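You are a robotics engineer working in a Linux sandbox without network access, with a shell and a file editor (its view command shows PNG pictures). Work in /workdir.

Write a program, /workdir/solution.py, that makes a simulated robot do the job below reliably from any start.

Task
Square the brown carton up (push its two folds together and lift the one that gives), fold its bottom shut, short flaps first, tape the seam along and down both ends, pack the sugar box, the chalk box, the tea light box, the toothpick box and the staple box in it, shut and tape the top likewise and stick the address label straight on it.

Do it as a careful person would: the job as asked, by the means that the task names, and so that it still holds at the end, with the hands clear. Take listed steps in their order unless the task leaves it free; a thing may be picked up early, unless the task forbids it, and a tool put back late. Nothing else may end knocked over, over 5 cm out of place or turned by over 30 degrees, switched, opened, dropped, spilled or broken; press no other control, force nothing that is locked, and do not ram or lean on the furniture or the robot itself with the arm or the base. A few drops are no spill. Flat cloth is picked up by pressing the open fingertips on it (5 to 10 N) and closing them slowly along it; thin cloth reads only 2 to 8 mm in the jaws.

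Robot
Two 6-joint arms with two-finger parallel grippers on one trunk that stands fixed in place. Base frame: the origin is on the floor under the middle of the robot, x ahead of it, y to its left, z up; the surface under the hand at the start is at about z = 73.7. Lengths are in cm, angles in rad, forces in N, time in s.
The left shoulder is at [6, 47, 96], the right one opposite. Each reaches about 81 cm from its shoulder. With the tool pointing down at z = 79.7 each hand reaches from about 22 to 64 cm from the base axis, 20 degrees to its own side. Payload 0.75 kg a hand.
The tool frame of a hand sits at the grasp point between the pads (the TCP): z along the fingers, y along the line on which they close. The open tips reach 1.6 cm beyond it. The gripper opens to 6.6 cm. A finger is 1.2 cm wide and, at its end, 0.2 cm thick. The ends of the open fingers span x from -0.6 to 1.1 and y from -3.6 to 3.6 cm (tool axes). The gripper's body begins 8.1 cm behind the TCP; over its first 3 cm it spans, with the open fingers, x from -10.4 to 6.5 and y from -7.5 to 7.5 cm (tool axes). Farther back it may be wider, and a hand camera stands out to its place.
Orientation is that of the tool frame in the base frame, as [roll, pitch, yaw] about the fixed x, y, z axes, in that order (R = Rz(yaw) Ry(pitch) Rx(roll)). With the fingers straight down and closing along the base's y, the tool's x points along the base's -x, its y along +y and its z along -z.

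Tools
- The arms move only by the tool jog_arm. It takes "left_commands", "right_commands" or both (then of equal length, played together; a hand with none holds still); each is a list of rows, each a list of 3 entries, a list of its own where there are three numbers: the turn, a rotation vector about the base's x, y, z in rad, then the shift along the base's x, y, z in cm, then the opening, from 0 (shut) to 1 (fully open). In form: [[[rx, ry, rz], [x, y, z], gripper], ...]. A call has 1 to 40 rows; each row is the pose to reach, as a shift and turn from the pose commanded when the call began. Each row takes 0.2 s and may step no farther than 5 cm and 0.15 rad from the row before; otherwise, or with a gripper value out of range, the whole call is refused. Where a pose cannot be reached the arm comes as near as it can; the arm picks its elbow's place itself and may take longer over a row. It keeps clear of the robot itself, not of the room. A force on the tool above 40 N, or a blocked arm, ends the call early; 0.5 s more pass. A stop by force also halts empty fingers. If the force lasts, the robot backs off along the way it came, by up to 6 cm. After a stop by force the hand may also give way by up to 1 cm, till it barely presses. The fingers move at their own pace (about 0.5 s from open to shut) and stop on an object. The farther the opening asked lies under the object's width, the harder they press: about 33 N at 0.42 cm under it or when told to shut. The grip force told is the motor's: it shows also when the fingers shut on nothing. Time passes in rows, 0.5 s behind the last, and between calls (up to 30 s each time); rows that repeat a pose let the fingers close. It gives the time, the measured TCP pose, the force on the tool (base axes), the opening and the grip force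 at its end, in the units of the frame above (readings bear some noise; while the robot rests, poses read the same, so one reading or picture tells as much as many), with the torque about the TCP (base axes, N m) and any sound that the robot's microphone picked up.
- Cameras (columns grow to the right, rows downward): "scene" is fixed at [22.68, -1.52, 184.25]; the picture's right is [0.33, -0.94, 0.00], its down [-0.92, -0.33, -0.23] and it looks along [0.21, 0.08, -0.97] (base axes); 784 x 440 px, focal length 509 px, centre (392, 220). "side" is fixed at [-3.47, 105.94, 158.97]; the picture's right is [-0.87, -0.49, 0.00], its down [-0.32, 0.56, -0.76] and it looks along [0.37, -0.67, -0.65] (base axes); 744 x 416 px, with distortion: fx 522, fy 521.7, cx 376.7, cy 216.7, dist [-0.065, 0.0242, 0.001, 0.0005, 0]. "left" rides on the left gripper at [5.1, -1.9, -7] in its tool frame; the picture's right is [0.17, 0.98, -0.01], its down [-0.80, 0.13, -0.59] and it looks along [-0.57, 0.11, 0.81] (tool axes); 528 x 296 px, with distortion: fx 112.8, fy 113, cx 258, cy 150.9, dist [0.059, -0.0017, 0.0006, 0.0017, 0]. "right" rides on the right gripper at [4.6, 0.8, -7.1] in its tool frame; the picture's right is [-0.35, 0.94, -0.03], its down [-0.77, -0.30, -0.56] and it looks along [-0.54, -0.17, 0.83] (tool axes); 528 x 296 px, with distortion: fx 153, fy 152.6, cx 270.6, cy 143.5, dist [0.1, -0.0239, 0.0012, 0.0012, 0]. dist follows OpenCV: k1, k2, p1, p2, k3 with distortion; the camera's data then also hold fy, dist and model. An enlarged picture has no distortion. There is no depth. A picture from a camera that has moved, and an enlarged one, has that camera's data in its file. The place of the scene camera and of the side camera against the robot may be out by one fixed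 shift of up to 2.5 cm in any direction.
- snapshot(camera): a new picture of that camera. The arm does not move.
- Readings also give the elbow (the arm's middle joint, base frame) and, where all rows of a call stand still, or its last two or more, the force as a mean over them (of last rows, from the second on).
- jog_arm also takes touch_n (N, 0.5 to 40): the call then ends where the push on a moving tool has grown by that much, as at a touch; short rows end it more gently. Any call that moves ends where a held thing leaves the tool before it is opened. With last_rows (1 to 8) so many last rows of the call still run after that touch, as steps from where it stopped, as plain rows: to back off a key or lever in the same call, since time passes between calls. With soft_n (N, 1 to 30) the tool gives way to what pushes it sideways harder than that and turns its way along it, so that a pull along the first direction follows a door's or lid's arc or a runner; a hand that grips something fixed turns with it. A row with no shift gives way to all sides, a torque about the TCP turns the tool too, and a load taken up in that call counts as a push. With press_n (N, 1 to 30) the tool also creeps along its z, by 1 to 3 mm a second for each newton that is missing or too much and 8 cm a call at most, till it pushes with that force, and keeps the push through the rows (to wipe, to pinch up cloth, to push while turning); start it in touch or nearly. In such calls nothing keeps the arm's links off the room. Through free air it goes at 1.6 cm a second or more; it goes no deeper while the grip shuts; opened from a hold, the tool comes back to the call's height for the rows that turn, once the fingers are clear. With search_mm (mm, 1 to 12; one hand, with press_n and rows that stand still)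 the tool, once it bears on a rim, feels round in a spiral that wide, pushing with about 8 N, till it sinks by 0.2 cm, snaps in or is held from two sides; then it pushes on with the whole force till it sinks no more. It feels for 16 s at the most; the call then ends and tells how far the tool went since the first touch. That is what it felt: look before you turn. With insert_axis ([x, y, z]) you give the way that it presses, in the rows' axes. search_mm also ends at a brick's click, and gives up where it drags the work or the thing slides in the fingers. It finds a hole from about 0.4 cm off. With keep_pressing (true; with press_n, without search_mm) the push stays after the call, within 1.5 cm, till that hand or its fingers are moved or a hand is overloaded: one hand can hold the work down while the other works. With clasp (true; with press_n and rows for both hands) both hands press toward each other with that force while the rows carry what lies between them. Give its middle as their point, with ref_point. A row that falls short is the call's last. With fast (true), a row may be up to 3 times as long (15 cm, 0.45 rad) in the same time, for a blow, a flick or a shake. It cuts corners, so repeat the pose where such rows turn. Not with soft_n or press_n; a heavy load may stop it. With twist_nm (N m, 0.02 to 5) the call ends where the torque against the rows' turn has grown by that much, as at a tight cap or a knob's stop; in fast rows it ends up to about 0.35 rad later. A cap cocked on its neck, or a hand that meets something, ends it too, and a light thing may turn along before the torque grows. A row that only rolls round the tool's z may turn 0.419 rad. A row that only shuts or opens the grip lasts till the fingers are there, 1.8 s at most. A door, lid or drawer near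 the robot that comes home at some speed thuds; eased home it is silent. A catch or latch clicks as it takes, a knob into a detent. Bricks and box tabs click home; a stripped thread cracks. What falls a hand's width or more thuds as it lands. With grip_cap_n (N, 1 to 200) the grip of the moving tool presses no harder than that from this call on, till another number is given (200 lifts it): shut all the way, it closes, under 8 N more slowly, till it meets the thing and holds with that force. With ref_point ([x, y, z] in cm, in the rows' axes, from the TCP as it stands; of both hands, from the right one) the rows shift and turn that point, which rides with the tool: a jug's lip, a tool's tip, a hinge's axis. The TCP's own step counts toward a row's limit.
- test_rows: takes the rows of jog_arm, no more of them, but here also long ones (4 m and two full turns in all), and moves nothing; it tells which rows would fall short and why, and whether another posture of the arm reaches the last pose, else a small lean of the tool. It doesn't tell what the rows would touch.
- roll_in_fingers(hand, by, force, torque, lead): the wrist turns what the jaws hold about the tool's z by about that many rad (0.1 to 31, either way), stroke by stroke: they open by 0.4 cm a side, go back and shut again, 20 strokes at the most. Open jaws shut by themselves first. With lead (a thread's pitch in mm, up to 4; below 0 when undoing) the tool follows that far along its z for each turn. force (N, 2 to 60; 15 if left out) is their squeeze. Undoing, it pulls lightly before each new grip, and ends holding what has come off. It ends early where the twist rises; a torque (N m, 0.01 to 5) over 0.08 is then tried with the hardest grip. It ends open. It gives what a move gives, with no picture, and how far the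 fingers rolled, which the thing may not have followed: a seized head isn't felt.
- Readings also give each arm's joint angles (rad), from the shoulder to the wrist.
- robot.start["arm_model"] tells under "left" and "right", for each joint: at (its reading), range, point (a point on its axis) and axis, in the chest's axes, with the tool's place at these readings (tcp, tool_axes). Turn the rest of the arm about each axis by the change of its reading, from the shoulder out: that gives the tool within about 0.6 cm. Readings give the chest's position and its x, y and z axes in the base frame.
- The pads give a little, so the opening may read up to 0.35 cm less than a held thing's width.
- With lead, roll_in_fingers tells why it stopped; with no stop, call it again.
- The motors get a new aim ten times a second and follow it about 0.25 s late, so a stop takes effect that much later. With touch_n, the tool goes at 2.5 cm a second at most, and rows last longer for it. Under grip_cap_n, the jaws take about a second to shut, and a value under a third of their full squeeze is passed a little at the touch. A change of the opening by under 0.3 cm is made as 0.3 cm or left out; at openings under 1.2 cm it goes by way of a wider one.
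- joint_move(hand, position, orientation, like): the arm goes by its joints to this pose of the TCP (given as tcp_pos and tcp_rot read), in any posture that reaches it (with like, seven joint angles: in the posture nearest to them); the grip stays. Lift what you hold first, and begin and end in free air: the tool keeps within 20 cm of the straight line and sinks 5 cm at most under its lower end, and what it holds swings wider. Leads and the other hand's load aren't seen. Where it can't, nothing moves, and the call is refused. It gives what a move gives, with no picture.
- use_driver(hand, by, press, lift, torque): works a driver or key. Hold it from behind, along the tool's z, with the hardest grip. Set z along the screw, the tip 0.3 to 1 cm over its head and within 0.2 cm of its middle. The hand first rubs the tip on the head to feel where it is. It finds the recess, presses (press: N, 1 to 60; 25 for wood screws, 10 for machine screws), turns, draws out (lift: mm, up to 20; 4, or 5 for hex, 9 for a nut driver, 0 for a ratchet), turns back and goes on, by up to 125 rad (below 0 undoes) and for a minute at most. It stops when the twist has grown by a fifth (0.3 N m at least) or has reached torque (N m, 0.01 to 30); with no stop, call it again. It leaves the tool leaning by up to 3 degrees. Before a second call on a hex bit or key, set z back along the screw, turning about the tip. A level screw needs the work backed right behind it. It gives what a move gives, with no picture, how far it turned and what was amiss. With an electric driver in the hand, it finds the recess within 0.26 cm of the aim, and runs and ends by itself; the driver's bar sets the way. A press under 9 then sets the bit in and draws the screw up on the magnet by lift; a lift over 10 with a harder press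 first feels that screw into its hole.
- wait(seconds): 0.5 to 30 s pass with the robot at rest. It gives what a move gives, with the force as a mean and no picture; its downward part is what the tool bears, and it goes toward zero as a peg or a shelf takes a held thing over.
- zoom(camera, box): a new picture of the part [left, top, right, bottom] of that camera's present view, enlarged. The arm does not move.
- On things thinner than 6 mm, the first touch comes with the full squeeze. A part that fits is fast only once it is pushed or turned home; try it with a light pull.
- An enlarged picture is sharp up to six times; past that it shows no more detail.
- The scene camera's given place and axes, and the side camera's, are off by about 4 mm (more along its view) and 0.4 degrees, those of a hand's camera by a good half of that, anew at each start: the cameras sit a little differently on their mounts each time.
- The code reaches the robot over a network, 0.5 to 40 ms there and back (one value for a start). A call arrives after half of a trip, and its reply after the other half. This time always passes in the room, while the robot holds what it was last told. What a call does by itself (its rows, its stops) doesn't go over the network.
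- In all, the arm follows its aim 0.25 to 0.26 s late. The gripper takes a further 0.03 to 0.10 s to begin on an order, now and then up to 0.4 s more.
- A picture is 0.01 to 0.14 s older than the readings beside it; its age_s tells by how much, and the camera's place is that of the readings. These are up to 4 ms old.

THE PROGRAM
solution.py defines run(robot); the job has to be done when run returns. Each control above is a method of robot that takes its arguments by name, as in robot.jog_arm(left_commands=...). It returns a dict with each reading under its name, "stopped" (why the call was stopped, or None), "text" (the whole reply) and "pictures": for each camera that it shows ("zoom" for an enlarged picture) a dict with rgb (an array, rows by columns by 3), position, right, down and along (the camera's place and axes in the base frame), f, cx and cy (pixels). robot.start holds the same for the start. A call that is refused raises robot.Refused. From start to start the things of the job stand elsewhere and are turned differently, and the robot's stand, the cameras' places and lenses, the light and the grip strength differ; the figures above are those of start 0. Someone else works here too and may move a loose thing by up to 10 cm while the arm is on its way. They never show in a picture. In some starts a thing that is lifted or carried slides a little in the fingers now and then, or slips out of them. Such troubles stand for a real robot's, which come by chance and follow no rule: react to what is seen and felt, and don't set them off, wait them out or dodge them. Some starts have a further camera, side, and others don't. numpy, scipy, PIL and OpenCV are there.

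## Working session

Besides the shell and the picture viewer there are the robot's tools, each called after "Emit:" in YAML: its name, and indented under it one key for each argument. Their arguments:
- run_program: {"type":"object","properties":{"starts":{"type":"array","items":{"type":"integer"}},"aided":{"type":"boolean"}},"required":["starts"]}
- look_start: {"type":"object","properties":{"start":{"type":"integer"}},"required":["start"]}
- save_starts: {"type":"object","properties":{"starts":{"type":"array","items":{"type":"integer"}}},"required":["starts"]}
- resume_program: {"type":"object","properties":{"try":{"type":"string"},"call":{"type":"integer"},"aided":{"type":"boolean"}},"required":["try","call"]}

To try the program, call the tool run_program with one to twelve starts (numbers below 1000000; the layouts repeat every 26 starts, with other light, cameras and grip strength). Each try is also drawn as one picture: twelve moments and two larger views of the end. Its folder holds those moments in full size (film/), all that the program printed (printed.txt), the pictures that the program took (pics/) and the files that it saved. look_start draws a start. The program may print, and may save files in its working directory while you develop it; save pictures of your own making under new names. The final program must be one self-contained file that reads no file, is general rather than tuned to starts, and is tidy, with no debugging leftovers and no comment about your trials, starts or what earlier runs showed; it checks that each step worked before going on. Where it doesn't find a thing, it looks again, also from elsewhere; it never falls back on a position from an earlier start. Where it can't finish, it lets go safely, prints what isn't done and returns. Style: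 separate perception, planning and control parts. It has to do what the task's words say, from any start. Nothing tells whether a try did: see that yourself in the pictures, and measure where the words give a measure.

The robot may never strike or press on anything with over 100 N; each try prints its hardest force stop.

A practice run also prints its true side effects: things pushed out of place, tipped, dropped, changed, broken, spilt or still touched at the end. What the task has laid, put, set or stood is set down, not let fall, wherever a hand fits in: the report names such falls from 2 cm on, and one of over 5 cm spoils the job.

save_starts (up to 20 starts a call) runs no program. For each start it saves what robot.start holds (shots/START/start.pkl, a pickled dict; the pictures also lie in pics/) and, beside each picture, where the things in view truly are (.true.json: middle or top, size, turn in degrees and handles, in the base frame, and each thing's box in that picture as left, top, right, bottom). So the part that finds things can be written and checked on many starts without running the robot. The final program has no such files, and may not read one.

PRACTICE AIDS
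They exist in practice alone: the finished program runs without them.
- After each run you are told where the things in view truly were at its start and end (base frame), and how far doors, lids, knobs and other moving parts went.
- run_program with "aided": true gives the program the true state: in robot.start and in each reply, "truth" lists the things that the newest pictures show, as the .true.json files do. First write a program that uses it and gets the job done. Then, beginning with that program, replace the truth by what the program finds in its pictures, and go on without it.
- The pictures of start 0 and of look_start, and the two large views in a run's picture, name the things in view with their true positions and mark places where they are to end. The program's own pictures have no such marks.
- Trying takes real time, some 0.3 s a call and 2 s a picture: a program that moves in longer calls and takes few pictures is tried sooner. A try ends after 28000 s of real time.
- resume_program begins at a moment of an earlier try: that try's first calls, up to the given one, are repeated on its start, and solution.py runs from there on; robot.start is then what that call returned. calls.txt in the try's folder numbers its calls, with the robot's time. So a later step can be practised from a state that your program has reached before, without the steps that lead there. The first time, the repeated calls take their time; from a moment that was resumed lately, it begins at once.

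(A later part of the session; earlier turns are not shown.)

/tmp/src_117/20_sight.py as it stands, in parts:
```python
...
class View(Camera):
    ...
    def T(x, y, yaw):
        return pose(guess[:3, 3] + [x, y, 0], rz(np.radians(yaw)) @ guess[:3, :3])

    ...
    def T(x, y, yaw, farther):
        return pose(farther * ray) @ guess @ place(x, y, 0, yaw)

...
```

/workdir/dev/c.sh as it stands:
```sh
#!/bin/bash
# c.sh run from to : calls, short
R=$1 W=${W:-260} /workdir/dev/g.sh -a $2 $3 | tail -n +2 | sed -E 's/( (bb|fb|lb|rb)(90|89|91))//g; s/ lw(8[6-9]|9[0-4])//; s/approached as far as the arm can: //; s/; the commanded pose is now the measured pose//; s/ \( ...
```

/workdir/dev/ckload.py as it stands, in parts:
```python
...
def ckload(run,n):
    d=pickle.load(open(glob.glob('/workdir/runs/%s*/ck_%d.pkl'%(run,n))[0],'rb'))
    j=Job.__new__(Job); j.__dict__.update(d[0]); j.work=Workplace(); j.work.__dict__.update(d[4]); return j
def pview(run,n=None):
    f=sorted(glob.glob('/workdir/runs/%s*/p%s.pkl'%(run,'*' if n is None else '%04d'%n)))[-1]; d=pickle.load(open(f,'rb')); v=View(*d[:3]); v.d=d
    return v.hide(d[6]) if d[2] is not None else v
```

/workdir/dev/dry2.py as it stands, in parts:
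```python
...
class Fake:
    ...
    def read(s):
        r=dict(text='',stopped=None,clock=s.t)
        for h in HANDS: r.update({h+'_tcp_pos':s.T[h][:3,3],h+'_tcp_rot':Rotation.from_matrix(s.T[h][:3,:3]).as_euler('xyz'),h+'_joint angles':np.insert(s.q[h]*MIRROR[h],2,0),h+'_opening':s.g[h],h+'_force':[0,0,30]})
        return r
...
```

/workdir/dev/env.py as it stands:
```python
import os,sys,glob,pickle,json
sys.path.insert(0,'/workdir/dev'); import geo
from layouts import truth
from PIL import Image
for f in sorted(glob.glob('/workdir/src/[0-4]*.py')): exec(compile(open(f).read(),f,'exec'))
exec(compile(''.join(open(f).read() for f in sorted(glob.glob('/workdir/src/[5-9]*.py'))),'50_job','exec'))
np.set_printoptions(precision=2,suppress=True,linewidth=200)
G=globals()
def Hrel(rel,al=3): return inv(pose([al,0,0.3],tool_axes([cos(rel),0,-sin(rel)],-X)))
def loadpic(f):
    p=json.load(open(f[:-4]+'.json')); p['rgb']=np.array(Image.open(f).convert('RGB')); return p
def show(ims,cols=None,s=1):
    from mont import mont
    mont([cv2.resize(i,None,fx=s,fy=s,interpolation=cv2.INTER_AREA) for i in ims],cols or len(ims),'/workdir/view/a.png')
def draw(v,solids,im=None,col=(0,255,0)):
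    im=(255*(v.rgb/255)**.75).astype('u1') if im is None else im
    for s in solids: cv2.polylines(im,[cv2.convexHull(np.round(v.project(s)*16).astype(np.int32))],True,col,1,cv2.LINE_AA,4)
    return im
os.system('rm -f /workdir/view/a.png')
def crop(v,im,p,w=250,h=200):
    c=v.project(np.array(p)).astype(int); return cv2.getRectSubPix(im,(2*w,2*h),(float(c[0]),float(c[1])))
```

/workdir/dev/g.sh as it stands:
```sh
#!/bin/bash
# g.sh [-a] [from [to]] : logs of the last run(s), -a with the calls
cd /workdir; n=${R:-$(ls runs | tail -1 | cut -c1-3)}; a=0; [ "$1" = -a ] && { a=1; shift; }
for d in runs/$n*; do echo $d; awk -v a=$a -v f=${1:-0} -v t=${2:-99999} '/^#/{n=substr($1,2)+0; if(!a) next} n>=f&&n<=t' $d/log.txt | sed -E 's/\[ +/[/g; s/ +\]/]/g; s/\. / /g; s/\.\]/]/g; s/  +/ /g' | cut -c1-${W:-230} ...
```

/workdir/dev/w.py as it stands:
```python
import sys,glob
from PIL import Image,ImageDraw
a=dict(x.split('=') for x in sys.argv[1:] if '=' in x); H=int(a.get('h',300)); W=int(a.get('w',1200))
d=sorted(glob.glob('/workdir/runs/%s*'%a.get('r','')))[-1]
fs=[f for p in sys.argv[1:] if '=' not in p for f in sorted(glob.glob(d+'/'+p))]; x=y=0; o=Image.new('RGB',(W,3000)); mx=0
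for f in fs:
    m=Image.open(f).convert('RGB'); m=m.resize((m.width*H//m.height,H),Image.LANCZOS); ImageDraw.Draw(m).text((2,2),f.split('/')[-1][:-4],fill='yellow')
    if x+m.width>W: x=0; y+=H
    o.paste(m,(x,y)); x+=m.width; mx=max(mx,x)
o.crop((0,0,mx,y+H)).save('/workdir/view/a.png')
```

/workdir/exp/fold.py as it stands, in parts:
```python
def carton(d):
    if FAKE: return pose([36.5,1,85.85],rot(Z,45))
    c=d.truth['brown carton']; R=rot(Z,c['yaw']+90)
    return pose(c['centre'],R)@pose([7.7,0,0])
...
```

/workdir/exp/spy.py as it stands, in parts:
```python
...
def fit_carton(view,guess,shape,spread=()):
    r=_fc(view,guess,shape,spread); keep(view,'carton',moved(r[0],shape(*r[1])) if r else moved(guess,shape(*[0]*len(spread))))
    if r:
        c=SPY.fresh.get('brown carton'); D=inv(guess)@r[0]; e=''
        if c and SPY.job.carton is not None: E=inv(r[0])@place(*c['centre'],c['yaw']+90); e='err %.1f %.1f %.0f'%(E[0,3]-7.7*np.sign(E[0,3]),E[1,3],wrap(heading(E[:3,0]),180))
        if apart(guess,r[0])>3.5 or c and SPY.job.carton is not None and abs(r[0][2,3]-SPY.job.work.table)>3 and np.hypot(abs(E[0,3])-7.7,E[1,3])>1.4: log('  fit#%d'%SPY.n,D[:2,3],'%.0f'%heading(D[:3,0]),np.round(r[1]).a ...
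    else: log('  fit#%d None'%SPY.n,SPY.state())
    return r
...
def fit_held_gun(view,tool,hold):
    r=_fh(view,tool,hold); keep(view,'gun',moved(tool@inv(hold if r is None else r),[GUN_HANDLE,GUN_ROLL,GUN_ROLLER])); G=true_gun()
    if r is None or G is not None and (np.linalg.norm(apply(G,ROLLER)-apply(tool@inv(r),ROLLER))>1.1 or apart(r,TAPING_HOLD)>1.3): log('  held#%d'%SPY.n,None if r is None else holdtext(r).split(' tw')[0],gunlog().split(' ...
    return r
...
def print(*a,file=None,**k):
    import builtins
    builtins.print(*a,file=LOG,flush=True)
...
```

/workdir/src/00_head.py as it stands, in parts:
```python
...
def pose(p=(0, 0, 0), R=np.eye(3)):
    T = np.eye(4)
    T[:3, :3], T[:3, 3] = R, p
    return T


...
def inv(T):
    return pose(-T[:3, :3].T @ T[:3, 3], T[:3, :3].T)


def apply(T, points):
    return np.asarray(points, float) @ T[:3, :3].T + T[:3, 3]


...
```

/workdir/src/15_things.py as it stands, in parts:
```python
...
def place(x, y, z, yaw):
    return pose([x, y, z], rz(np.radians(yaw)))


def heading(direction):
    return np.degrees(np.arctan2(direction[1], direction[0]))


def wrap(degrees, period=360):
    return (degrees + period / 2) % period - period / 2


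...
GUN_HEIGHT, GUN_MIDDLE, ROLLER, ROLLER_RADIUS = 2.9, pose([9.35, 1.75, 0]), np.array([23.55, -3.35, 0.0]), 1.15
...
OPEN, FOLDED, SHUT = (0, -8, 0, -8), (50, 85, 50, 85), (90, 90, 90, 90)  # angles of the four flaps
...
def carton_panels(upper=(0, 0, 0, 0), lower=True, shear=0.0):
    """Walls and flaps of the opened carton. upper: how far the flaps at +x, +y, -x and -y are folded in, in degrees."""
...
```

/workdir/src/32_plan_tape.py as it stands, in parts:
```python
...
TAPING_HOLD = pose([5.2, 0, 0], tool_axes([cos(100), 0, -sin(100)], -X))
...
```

```bash
cd /workdir && cat src/32_plan_tape.py; dev/c.sh 124_start17 200 240 | cut -c1-220
```

```text
GUN_GRIP, GUN_GAP, GUN_WEIGHT, GUN_BALANCE = np.array([4.3, 0.0, -0.4]), 4.8, 3.0, np.array([12.0, 1.0, 0.0])
TAPING_HOLD = pose([5.2, 0, 0], tool_axes([cos(100), 0, -sin(100)], -X))
ON_WALL, ON_LID = HALF_LENGTH + BOARD + ROLLER_RADIUS, LID + ROLLER_RADIUS


def gun_grip(angle, yaw=0, aside=0.0):
    """The tool's pose in the gun's frame, with the fingers at an angle to the way from the handle to the roller."""
    return pose(GUN_GRIP + 0.15 * aside * Y, rot(X, -7 * aside) @ rot(Z, yaw) @ tool_axes([cos(angle), 0, -sin(angle)], -X))


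def gun_lift(work, gun):
    """The right hand's path from the handle of the lying gun up to where the gun hangs free; None if it is out of reach."""
    def path(aside, angle, yaw):
        grip, hanging = gun @ gun_grip(angle, yaw, aside), raised(gun @ pose(3 * aside * Y) @ gun_grip(60, yaw), 12)
        return [grip, blend(grip, hanging, 0.5), hanging, raised(hanging, 14)]

    paths = [path(*how) for how in product((0, 1, -1, 1.8, -1.8), (80, 60), (0, 6, -6, 12, -12))]
    paths = [path for path in paths if reachable("right", path, (GUN_WEIGHT / 2, TIP)) and handy("right", path[0])]
    return max(paths, key=lambda path: min(0.9, clearance(path[:3], GUN_GAP, work.solids("gun", "table"))), default=None)


def free_to_lift(work, gun, room=0.8):
    """Whether the right hand has the room to take a gun that lies so."""
    path = gun_lift(work, gun)
    return bool(path) and clearance(path, GUN_GAP, work.solids("gun", "table")) > room


def aloft(bearing, pitch):
    """The right hand high over the table, pitched up from pointing down toward its bracket's bearing."""
    return pose([42, -32, 106 + pitch / 9], rot(Z, bearing) @ rot(Y, -pitch) @ DOWN)


def rolling(y, z, lean, skew=0):
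    """The gun in the carton's frame, its roller over the seam and its handle leaning toward +y."""
    return at([0, y, z], rot(Y, skew) @ rot(X, -lean) @ np.column_stack([-Z, -Y, -X]), ROLLER)


def rolled(*points):
    """Poses of the gun, in fine steps, through points that each give y, z, lean and skew."""
    steps = [np.linspace(a, b, int(abs(b[2] - a[2]) / 9) + 2)[1:] for a, b in zip(points, points[1:])]
    return [rolling(*point) for point in np.vstack([points[:1], *steps])]


def first_leg(work, carton, hold, room):
    """Points up the end wall at which the tape begins, with the gun as square to it as may be; None if the hand lacks the room."""
    for lean, skew in product((-80, -66, -61), (0, 7, 14)):
        leg = [(-ON_WALL, 2.5 + up, max(-80, lean - 2.5 * up), skew) for up in (0, 1.8, 3.5)]
        guns = [carton @ pose(-back * Y) @ rolling(*point) for point in leg for back in (0, 1.8)]
        if apply(guns[0], GUN_ROLL)[:, 2].min() > work.table + 0.7 and reachable("right", [gun @ hold for gun in guns], gun_burden(hold)) \
                and clearance([gun @ hold for gun in guns], 2.0, work.solids("carton", "table", "gun"), gun_load(hold)) > room:
            return leg
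    return None


def seam_hold(carton, up):
    """The open left hand with a fingertip on each long flap, near the seam's end."""
    def held(yaw, up):
        return carton @ at([0, 7.5, LID + up], rot(Z, yaw) @ tool_axes([0, -1, -1], -Z), [-0.6, 0, 1.6])

    return held(max((-22, -26, -30, -14, -6), key=lambda yaw: min(0.06, best_margin("left", [held(yaw, z) for z in (12, 5, 0)]))), up)


def wall_push(out, up=0.0):
    """The open left hand with its fingertips at the end wall."""
    return at([0, HALF_LENGTH + BOARD + out, up + 1.5], tool_axes([0, -sin(28), -cos(28)], Z), [-0.6, 0, 1.6])


def lid_hold(carton, up, aside=5.8):
    """The shut left hand on the far long flap, leaning away from the seam and, the farther off the carton is, toward its shoulder."""
    slant = np.interp(np.linalg.norm((carton[:3, 3] - SHOULDER["left"])[:2]), [69, 75], [34, 48])
    R = rot(Y, 23 + slant / 2) @ tool_axes([0, -sin(slant), -cos(slant)], Z) @ rot(Z, 27)  # on edge: a flat fingertip cuts into the card
    return carton @ at([aside, 1 + aside, LID + up], R, [1.1, 0, 1.6])


def gun_burden(hold):
    return GUN_WEIGHT, apply(inv(hold), GUN_BALANCE)


def gun_load(hold):
    return [apply(inv(hold), lattice(GUN_BLOCKS, 3))]


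def gun_spots(work, home, room=()):
    """Free places, the nearest to a home first, where the gun can lie and be taken again."""
    points, blocks = lattice(GUN_BLOCKS, 2.5), work.solids("gun", "table")
    options = sorted(product(range(-24, 19, 2), range(-36, 13, 2), range(-60, 61, 12)), key=lambda how: np.hypot(*how[:2]) + abs(how[2]) / 8)
    for x, y, turn in options:
        spot = pose([x, y, 0]) @ home @ GUN_MIDDLE @ place(0, 0, 0, turn) @ inv(GUN_MIDDLE)
        if distance(apply(spot, points), blocks) > 0.8 and distance(apply(spot, points), work.carton + list(room)) > 1.5 \
                and work.bears(moved(spot, [GUN_ROLL, GUN_ROLLER])) and free_to_lift(work, spot) \
                and clearance(gun_lift(work, spot), GUN_GAP, work.carton) > 2.5:
            yield spot


def tearing_off(tool, carton):
    """The right hand's way up from the carton's second end and back over it, on which the outstretched arm need not rise."""
    wrist = apply(tool, -HAND_LENGTH * Z)
    path = [pose(wrist, rot(carton[:3, 1], -angle)) @ pose(-wrist) @ tool for angle in range(8, 41, 8)]
    return path + [swung("right", path[-1], -by * carton[:3, 1]) for by in (5, 10, 15)]


def last_leg(work, carton, hold, room, torque):
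    """Points from over the seam's end round the edge and down the end wall; None if the hand lacks the room or the strength."""
    for skew, lean in product((4, 8, 12, 16), (96, 91, 86)):
        leg = [(11, ON_LID + 1.2, 14, 0), (13.6, 7.2, 60, skew), (ON_WALL + 1, 5, lean, skew), (ON_WALL, 5, lean, skew), (ON_WALL, 1.8, lean, skew)]
        path = [carton @ rolling(*point) @ hold for point in [(-1, ON_LID, 10, 0), *leg]]
        if clearance([raised(path[-1], -0.6)], 2.0, work.solids("carton", "gun"), gun_load(hold)) > room and reachable("right", path, gun_burden(hold), torque=torque):
            return leg
    return None


def finishing_place(work, carton, hold):
    """The nearest place to which the carton can be pushed so that the gun reaches down its second end; None if there is none."""
    body, others = lattice([block(8, 11, LID)], 3), work.solids("carton", "table", "gun")
    goals = [carton @ pose(rot(Z, curve * far / 2) @ (-far * Y), rot(Z, curve * far)) for curve in (0, -0.3, 0.3, -0.6) for far in range(2, 25)]
    goals = [goal for goal in goals if distance(apply(goal, body), others) > 1.2 and clearance([lid_hold(goal, 0)], 0.0, others) > 1
             and reachable("left", [lid_hold(goal, 3), lid_hold(goal, -2, 2)])]
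    return next((goal for torque, goal in product((10.2, 10.5, 10.8), goals) if last_leg(work, goal, hold, 1.5, torque)), None)


def starting_places(work, carton):
    """Places for the carton, the nearest first, at which the tape can be begun and from which it can be finished."""
    places = [place(x, y, carton[2, 3], yaw) for x, y, yaw in product((36.8, 38.5), (1, 3.3, 5.6, 8), (45, 40, 35, 52, 59))]
    for T in [carton] + sorted(places, key=lambda T: apart(T, carton)):
        if first_leg(work, T, TAPING_HOLD, 1.5 if T is carton else 2.5) and finishing_place(work, T, TAPING_HOLD) is not None:
            yield T


def inward_lift(work, gun, path):
    """The lifting path with the gun nearly level and, as far as the table under it is free, slanting away from the table's edge."""
    points, blocks = apply(gun, lattice(GUN_BLOCKS, 2.5)), work.solids("gun", "table")
    drifts = sorted((far * rot(Z, bearing) @ X for far, bearing in product((14, 10, 6, 3), range(-75, 76, 15))), key=lambda drift: -drift[0])
    drifts = [drift for drift in drifts if all(distance(points + share * drift, blocks) > min(1.5, distance(points, blocks)) for share in (0.2, 0.5, 1))]
    for drift, tilt in product(drifts + [0 * X], (20, 0)):
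        slanted = [pose(share * drift) @ T @ nudged(0, 0, 0, 0, tilt * min(1, 3 * share), 0) for T, share in zip(path, (0, 0.1, 0.4, 1))]
        steps = [blend(A, B, share) for A, B in zip(slanted, slanted[1:]) for share in (0.25, 0.5, 0.75, 1)]
        if reachable("right", steps, gun_burden(gun_grip(30)), 0.22) and clearance(slanted[1:], 2.0, blocks) > 1.5:
            return slanted
    return path


def gun_tracks(work, goal):
    """Free ways over the table, the straightest first, along which the gun can slide to a goal."""
    points, blocks, shares = lattice(GUN_BLOCKS, 2.5), work.solids("gun", "table"), np.linspace(0, 1, 13)
    straight = [blend(work.gun @ GUN_MIDDLE, goal @ GUN_MIDDLE, share) @ inv(GUN_MIDDLE) for share in shares]
    for bulge in sorted(product(range(-12, 13, 4), range(-12, 13, 4), [0]), key=np.linalg.norm):
        track = [pose(np.multiply(bulge, 4 * share * (1 - share))) @ T for share, T in zip(shares, straight)]
        rooms = [distance(apply(T, points), blocks) for T in track]
        if min(rooms) > min(1.2, rooms[0], rooms[-1]) - 0.1 and work.bears([apply(track[6], GUN_HUB)]):
            yield track


def gun_slide(work, goal):
    """The path on which the right hand slides the gun to a goal, by its handle or by the boss on its hub; None if there is none."""
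    holds = [gun_grip(angle, 0, aside) for aside, angle in product((0, 1, -1), (80, 60))]
    holds += [at(GUN_BOSS + (0.85 * sin(pitch) - 0.4) * Z, rot(Z, turn) @ rot(Y, -pitch) @ DOWN) for pitch, turn in product((0, 10, 20), range(0, 360, 30))]
    for track, hold in product(islice(gun_tracks(work, goal), 4), holds):
        path = [backed(track[0] @ hold, 7), *(T @ hold for T in track), backed(track[-1] @ hold, 7)]
        if reachable("right", path, margin=0.15) and clearance(path, GUN_GAP, work.solids("gun", "table")) > 0.6:
            return path
    return None
#200 l [31.7 5.4 94.8] e [-.2 .1 .2] F [1 -1 6] o 6.6 | bb64 fb57 lb88 C[29.4 -4.3 86.5] -59 86
#201 l [31.3 5.2 92.3] e [-.6 -.1 .1] F [-1 1 15] o 6.6 | fb83 C[29.4 -4.2 86.5] -59 86
#202 r [54.2 -28.1 91.8] e [-.2 0 -.3] F [-4 -1 -1] o 2.2 | fb83 C[29.4 -4.2 86.5] -59 86
#205 r [53.1 -28.9 89.3] e [-.1 0 -.4] F [-2 -2 -1] o 2.2 | fb83 C[29.4 -4.2 86.5] -59 86
#206 r [52.4 -27.5 89] e [-.3 .7 -.4] F [-1 -4 0] o 2.2 | fb83 C[29.3 -4.1 86.5] -59 86
 !206 heard: rip
#207 r [52.3 -27.7 89] e [-.1 -.1 -.4] F [0 -7 0] o 2.2 | fb83 C[29.3 -4.1 86.5] -59 86
#208 r [52.1 -27.3 90.7] e [-.2 0 -.5] F [6 -3 -10] o 2.2 | fb83 lt3 C[29.1 -3.7 86.5] -59 86
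 !208 heard: rip
#209 r [52.1 -27.3 92.5] e [-.1 0 -.4] F [6 -2 -10] o 2.2 | fb83 lt3 C[29.1 -3.7 86.5] -59 86
 !209 heard: rip
r-RR
#210 r [52.7 -28.4 92.1] e [-.1 0 -.3] F [1 0 -2] o 2.2 | fb83 lt3 C[29.1 -3.7 86.5] -59 86
#211 r [42.4 -8.4 113.9] e [.1 -.3 -.3] F [-4 -5 -4] o 2.2 | fb83 lt3 C[29.1 -3.7 86.5] -59 86
#213 r [42.6 -8.3 113.8] e [.4 -.4 -.4] F [-2 -5 -4] o 2.2 | fb84 lt3 C[29.1 -3.7 86.5] -59 86
#214 r [42.7 -8.3 113.5] e [.5 -.4 -.6] F [0 -2 -1] o 2.2 | fb84 lt3 C[29.1 -3.7 86.5] -59 86
#215 r [42.7 -8.4 113.3] e [.4 -.5 -.3] F [1 -2 1] o 2.2 | fb84 lt3 C[29.1 -3.7 86.5] -59 86
#216 r [42.7 -8.4 112.9] e [.5 -.5 -.3] F [2 -2 1] o 2.2 | fb84 lt3 C[29.1 -3.7 86.5] -59 86
#217 r [43 -8.5 112.3] e [.7 -.6 -.6] F [3 -1 0] o 2.2 | fb84 lt3 C[29.1 -3.7 86.5] -59 86
#218 r [43 -8.4 111.4] e [.8 -.6 -.9] F [1 -1 -2] o 2.2 | fb84 lt3 C[29.1 -3.7 86.5] -59 86
#219 r [42.9 -8.5 110.5] e [.7 -.6 -.9] F [3 -2 -1] o 2.2 | fb84 lt3 C[29.1 -3.7 86.5] -59 86
#220 r [43 -8.5 109.7] e [.7 -.6 -.9] F [2 -2 0] o 2.2 | fb84 lt3 C[29.1 -3.7 86.5] -59 86
#221 r [42.2 -6.5 108.3] e [1.4 -1.4 -1.5] F [0 -8 -3] o 2.3 | fb84 lt3 C[29.1 -3.7 86.5] -59 86
 !221 heard: rip
#222 r [41.7 -4.3 107.4] e [2.4 -1.9 -1.7] F [0 -10 -2] o 2.5 | fb84 lt2 C[29.6 -3.8 86.5] -57 86
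#223 r [41.4 -2.4 106.8] e [3.5 -2.8 -1.3] F [1 -14 0] o 2.6 | fb84 lt2 C[30.2 -3.9 86.6] -54 86
-------R__
Trying again: the tape did not stick.
#224 l [31.4 5.2 92.5] e [-.5 -.1 .3] F [-3 3 5] o 6.6 r [40.2 -1.3 107.2] e [2.3 -1.7 -.9] F [3 -6 -1] o 2.7 | fb78 lt10 C[29.5 -2.8 86.3] -53 84
#225 l [31.4 5.2 92.5] e [-.5 -.1 .3] F [-3 2 4] o 6.6 | fb78 lt10 C[29.5 -2.8 86.3] -53 84
#226 l [31.2 8.8 97.8] e [-.1 0 0] F [-1 -1 -3] o 6.6 | bb53 fb49 lb88 rb88 C[23 6 83.7] -61 73
#227 r [33.9 -2.1 107.9] e [-.1 0 -.3] F [1 2 -9] o 2.2 | bb53 fb49 lb88 rb88 C[23 6 83.7] -61 73
 !227 heard: snap
#228 l [10 76.1 105.9] e [0 .1 -.1] F [0 1 -3] o 6.6 | bb53 fb49 lb88 rb88 C[23 5.9 83.7] -61 73
#229 r [43.6 -31.6 115.4] e [.2 -.3 -.4] F [5 2 -4] o 2.2 | rb88 C[23 5.9 83.7] -61 73
#230 r [42.3 -32 106.5] e [0 -.1 -.2] F [-4 -2 -7] o 2.2 | rb88 C[23 5.9 83.7] -61 73
#231 r [61.5 -31 101] e [0 -.2 -.3] F [-8 -2 -6] o 2.2 | C[23 5.9 83.7] -61 73
#232 r [61.3 -30.9 87] e [-.2 -.1 -.3] F [1 1 -2] o 2.2 | C[23 5.9 83.7] -61 73
#233 r [61.1 -31.4 75.7] e [0 -.3 .2] F [-8 -4 4] o 2.2 | C[23 5.9 83.6] -61 73
#234 r [61 -31.2 75.5] e [-.1 -.1 0] F [-8 -3 1] o 4.8 | C[23 5.9 83.6] -61 73
#235 r [59.9 -31.9 83.5] e [.1 -.2 .2] F [8 2 -2] o 4.8 | C[23 5.9 83.6] -61 73
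#236 r [10 -75.9 106.1] e [0 .1 .1] F [2 -6 2] o 4.8 | C[23 5.9 83.6] -61 73
 fit#237 [-2 11.7] 1 [1 0 0 0 0] err .5 -.1 1 | 
 fit#239 [-2 11.6] 1 [1 -15 0 16 0] err .5 -.0 0 | 
```

```bash
cd /workdir && ls runs/124_start17 | tr '\n' ' ' | cut -c1-1500; cat dev/ckload.py; python3 dev/w.py r=124_start17 h=380 w=1400 'v020*gun*' 'v021*gun*'; grep -n "def fit_held_gun" -A28 src/20_sight.py
```

```text
calls.txt ck_108.pkl ck_178.pkl ck_69.pkl film film.png log.txt p0009.pkl p0012.pkl p0015.pkl p0018.pkl p0021.pkl p0024.pkl p0027.pkl p0030.pkl p0033.pkl p0036.pkl p0040.pkl p0043.pkl p0046.pkl p0049.pkl p0052.pkl p0055.pkl p0058.pkl p0061.pkl p0063.pkl p0069.pkl p0071.pkl p0108.pkl p0120.pkl p0131.pkl p0142.pkl p0153.pkl p0178.pkl p0179.pkl p0185.pkl p0190.pkl p0203.pkl p0204.pkl p0212.pkl p0237.pkl p0239.pkl p0245.pkl p0248.pkl p0261.pkl p0262.pkl p0285.pkl p0296.pkl p0298.pkl p0304.pkl p0309.pkl p0322.pkl p0323.pkl pics printed.txt solution.py v0108_carton.png v0120_carton.png v0131_carton.png v0142_carton.png v0153_carton.png v0178_carton.png v0179_carton.png v0203_carton.png v0204_gun.png v0212_gun.png v0237_carton.png v0239_carton.png v0261_carton.png v0262_gun.png v0285_carton.png v0296_carton.png v0298_carton.png v0322_carton.png v0323_gun.png 
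exec(open('/workdir/dev/env.py').read())
def ckload(run,n):
    d=pickle.load(open(glob.glob('/workdir/runs/%s*/ck_%d.pkl'%(run,n))[0],'rb'))
    j=Job.__new__(Job); j.__dict__.update(d[0]); j.work=Workplace(); j.work.__dict__.update(d[4]); return j
def pview(run,n=None):
    f=sorted(glob.glob('/workdir/runs/%s*/p%s.pkl'%(run,'*' if n is None else '%04d'%n)))[-1]; d=pickle.load(open(f,'rb')); v=View(*d[:3]); v.d=d
    return v.hide(d[6]) if d[2] is not None else v
290:def fit_held_gun(view, tool, hold):
291-    """The tool's pose in the frame of the gun, which may have swung and slid in the fingers. None if it isn't seen."""
292-    red = (2 * view.colour["red"] - 0.7) * view.open
293-    tape = red + (2 * view.colour["amber"] + 0.3 * view.colour["brown"]) * view.open
294-    per_cm = view.focal / np.linalg.norm(tool[:3, 3] - view.position)
295-
296-    def held(swing, twist, along, deeper):
297-        return pose(hold[:3, 3] + [0.7 * along, 0, 0.3 * deeper], rot(Y, 12 * swing) @ rot(Z, twist) @ hold[:3, :3])
298-
299-    def match(*slip):
300-        gun = tool @ inv(held(*slip))
301-        plated = apply(inv(gun), view.position)[2] < 0
302-        shown = 1 - plated * view.paint([apply(gun, GUN_PLATE)])
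303-        return (view.total(red, [apply(gun, GUN_HANDLE)]) + view.total(tape * shown, moved(gun, [GUN_ROLL, GUN_ROLLER]))) / per_cm ** 2
304-
305-    start = max(([swing, 0, 0, 0] for swing in np.arange(-3, 2.1, 0.5)), key=lambda slip: match(*slip))
306-    slip = climb(lambda *slip: match(*slip) - 0.5 * np.dot(slip, slip), start, [0.3, 0.5, 0.5, 0.5])
307-    return held(*slip) if match(*slip) > 20 else None
308-
309-
310-def find_label(view, table):
311-    white, dark = (view.plan(view.colour[kind], table + LABEL_HEIGHT) for kind in ("white", "dark"))
312-    beside = [block((-2, 7), (4.3 * s, 5.8 * s), 0) for s in (1, -1)] + [block((6.2, 7.3), 5, 0)]
313-    match, x, y, yaw = search([(white, [LABEL]), (dark, beside)], range(-84, 90, 6))
314-    return fit_label(view, place(x, y, table + LABEL_HEIGHT, yaw)) if match > 0.55 else None
315-
316-
317-def fit_label(view, guess):
318-    grades = 2 * view.colour["white"] - 0.7
```

View /workdir/view/a.png

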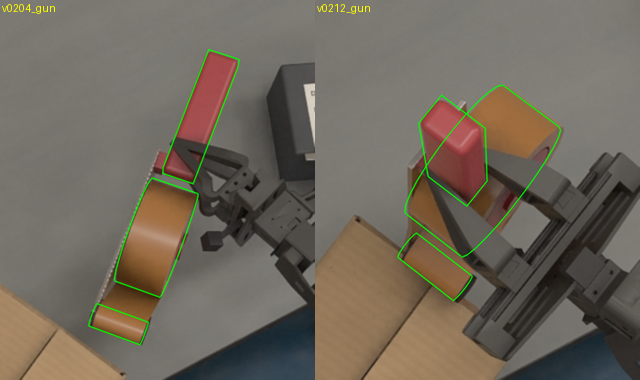

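```bash
cd /workdir && cat > /tmp/t.py <<'E'
exec(open('/workdir/dev/ckload.py').read())
j=ckload('124_start17',178)
v=pview('124_start17',203); c=v.d[3]['brown carton']; print(c)
r=fit_carton(v,j.carton,lambda shear,*more: carton_panels(np.add(SHUT,more),True,shear),[4]+[25]*4); K=r[0]; print(K[:3,3],heading(K[:3,0]),r[1], j.carton[:3,3])
Kt=min((place(*c['centre'],c['yaw']+90)@pose(7.7*X)@place(0,0,0,a) for a in(0,180)),key=lambda T:abs(wrap(heading(T[:3,0])-45))); print(Kt[:3,3],heading(Kt[:3,0]))
seat=TAPING_HOLD
for n in (204,212):
    v=pview('124_start17',n); tool=v.d[7]['right']; h=fit_held_gun(v,tool,seat); seat=pose(h[:3,3],TAPING_HOLD[:3,:3]); G=tool@inv(h)
    t=v.d[3]['red tape gun']
    print(n,h[:3,3],np.degrees(np.arctan2(-h[2,2],h[0,2])),'roller',apply(inv(K)@G,ROLLER),apply(inv(Kt)@G,ROLLER),'centre',apply(G,[9.35,1.75,0]),t['centre'],'handle',G[:3,3],t.get('handles'),t['foot_top_z'])
E
python3 /tmp/t.py; cat dev/env.py; cat src/15_things.py
```

```text
{'name': 'brown carton', 'centre': [29.4, -4.2, 86.5], 'size': [21.0, 10.1, 0.4], 'yaw': -59.0, 'tilt': 86, 'foot_top_z': [80.9, 92.1]}
[36.49 -0.02 86.77] 27.865510904042775 [np.float64(1.7502067242944923), np.float64(0.0), np.float64(0.0), np.float64(0.0), np.float64(0.0)] [35.68 -0.55 86.77]
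[36.   -0.23 86.5 ] 31.0
204 [4.42 0.   0.15] 113.58610810972492 roller [ -4.57 -14.53   4.9 ] [ -4.82 -14.33   5.16] centre [ 49.58 -25.72  89.22] [49.7, -25.6, 89.4] handle [ 55.95 -31.9   92.62] [[56.0, -31.7, 92.9]] [80.2, 98.6]
212 [3.96 0.   0.09] 112.87643699737725 roller [ -0.05 -10.41   6.86] [ -0.09 -10.46   7.13] centre [ 42.4  -11.53 108.5 ] [42.2, -11.1, 109.1] handle [ 40.81  -8.57 117.4 ] [[40.7, -8.1, 118.0]] [92.8, 125.4]
import os,sys,glob,pickle,json
sys.path.insert(0,'/workdir/dev'); import geo
from layouts import truth
from PIL import Image
for f in sorted(glob.glob('/workdir/src/[0-4]*.py')): exec(compile(open(f).read(),f,'exec'))
exec(compile(''.join(open(f).read() for f in sorted(glob.glob('/workdir/src/[5-9]*.py'))),'50_job','exec'))
np.set_printoptions(precision=2,suppress=True,linewidth=200)
G=globals()
def Hrel(rel,al=3): return inv(pose([al,0,0.3],tool_axes([cos(rel),0,-sin(rel)],-X)))
def loadpic(f):
    p=json.load(open(f[:-4]+'.json')); p['rgb']=np.array(Image.open(f).convert('RGB')); return p
def show(ims,cols=None,s=1):
    from mont import mont
    mont([cv2.resize(i,None,fx=s,fy=s,interpolation=cv2.INTER_AREA) for i in ims],cols or len(ims),'/workdir/view/a.png')
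def draw(v,solids,im=None,col=(0,255,0)):
    im=(255*(v.rgb/255)**.75).astype('u1') if im is None else im
    for s in solids: cv2.polylines(im,[cv2.convexHull(np.round(v.project(s)*16).astype(np.int32))],True,col,1,cv2.LINE_AA,4)
    return im
os.system('rm -f /workdir/view/a.png')
def crop(v,im,p,w=250,h=200):
    c=v.project(np.array(p)).astype(int); return cv2.getRectSubPix(im,(2*w,2*h),(float(c[0]),float(c[1])))


def cos(degrees):
    return np.cos(np.radians(degrees))


def sin(degrees):
    return np.sin(np.radians(degrees))


def place(x, y, z, yaw):
    return pose([x, y, z], rz(np.radians(yaw)))


def heading(direction):
    return np.degrees(np.arctan2(direction[1], direction[0]))


def wrap(degrees, period=360):
    return (degrees + period / 2) % period - period / 2


def block(x, y, z):
    """Corners of a block; a single number stands for a span from minus to plus that number."""
    x, y, z = (span if np.ndim(span) else (-span, span) for span in (x, y, z))
    return np.array([[a, b, c] for a in x for b in y for c in z], float)


def moved(T, solids):
    return [apply(T, solid) for solid in solids]


def drum(centre, radius, z):
    return np.array([[centre[0] + radius * cos(a), centre[1] + radius * sin(a), c] for a in range(0, 360, 15) for c in z])


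# Boxes have their frame in their middle, x along their length.
BOXES = {"sugar box": ((10.5, 5.0, 3.6), "orange"), "tea light box": ((8.2, 4.2, 3.4), "red"),
         "toothpick box": ((7.0, 4.8, 3.4), "yellow"), "chalk box": ((8.8, 5.2, 2.2), "green"),
         "staple box": ((6.6, 4.0, 2.6), "blue")}

# The tape gun has its frame in the handle's middle, x toward the roller and z away from the side plate.
GUN_HEIGHT, GUN_MIDDLE, ROLLER, ROLLER_RADIUS = 2.9, pose([9.35, 1.75, 0]), np.array([23.55, -3.35, 0.0]), 1.15
GUN_BOSS = np.array([13.0, 2.5, 2.4])
GUN_HANDLE, GUN_ROLL = block((-6, 6.9), 1.05, 1.6), drum(GUN_BOSS, 5.5, (-2.4, 2.4))
GUN_HUB, GUN_ROLLER = drum(GUN_BOSS, 3.75, (2.4,)), drum(ROLLER, ROLLER_RADIUS, (-2.6, 2.6))
GUN_PLATE = np.array([[x, y, -2.75] for x, y in ((6, -1.2), (6, 1.2), (13, 5.5), (24, -2.3), (24, -4.4))])
GUN_BLOCKS = [block((-6, 6), 1.1, 1.6), block((6, 8), 1.3, 2.9), block((18, 24.7), (-4.5, 1), 2.9),
              *(apply(place(*GUN_BOSS[:2], 0, yaw), block(5.4, 2.2, 2.9)) for yaw in range(0, 180, 45))]

# The label's frame is in its middle, x from its free end into the feeder.
LABEL, LABEL_HEIGHT, FEEDER = block(5.7, 3.8, 0.0), 7.55, block((-2.6, 7.7), 6.3, (-7.5, -0.1))
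LABEL_END = block((-5.7, -2.6), 3.8, (-0.4, 0.1))

# The carton's frame is in its middle, y along the seam and z toward the flaps that are being worked on.
HALF_WIDTH, HALF_LENGTH, LONG_HINGE, SHORT_HINGE, FLAP, BOARD = 7.5, 10.5, 5.05, 4.65, 7.6, 0.4
LID = LONG_HINGE + BOARD / 2
OPEN, FOLDED, SHUT = (0, -8, 0, -8), (50, 85, 50, 85), (90, 90, 90, 90)  # angles of the four flaps
FLAT_CARTON = block(12.7, 17.8, (0.0, 1.3))
FLAT_LAYERS = [block(12.7, (-3, 17.8), (0, 0.4)), block(12.3, (-17.8, -3), (0.25, 0.65)),
               block(12.3, (3, 17.8), (0.6, 1.0)), block(12.7, (-17.8, 3), (0.9, 1.3))]

# The gripper's rail, body, bracket, camera and wrist in the tool frame, and the platform that the arms stand on.
HAND_BODY = [block(1.8, 7.5, (-10, -7.6)), block(3.2, 4, (-10, -7.6)), block((-10.6, 1.5), 2.5, (-14, -10)),
             block((3.9, 6.8), 2.7, (-9, -6.7)), block(3, 3, (-23, -14))]
PLATFORM = block((-20, 17.5), 62, (60, 83.6))


def hand_solids(gap):
    finger = block(1, (0, 1), (-7.6, 1.6)) * np.tile([[3.3, 3.0, 1], [0.85, 0.25, 1]], (4, 1)) + [0.25, gap / 2, 0]
    return [finger, finger * [1, -1, 1], *HAND_BODY]


def arm_solids(hand, q, gap):
    T, elbow, wrist = forward(hand, q)
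    links = [apply(pose(elbow, tool_axes(end - elbow, rz(q[0]) @ Y)), block(3.5, 3, (-3, 32))) for end in (SHOULDER[hand], wrist)]
    return moved(T, hand_solids(gap)) + links


def box_corners(name):
    return block(*np.array(BOXES[name][0]) / 2)


def carton_panels(upper=(0, 0, 0, 0), lower=True, shear=0.0):
    """Walls and flaps of the opened carton. upper: how far the flaps at +x, +y, -x and -y are folded in, in degrees."""
    panels = []
    for side, angle in enumerate(upper):
        out, half, hinge = (HALF_LENGTH, HALF_WIDTH, SHORT_HINGE) if side % 2 else (HALF_WIDTH, HALF_LENGTH, LONG_HINGE)
        wall = block((out, out + BOARD), half + BOARD / 2, (-hinge - FLAP * lower, hinge))
        flap = apply(pose([out, 0, hinge], ry(-np.radians(angle))), block((0, BOARD), half - 0.3, (0, FLAP)))
        panels += [panel @ rz(side * np.pi / 2).T @ [[cos(shear), sin(shear), 0], [0, 1, 0], [0, 0, 1]] for panel in (wall, flap)]
    return panels
```

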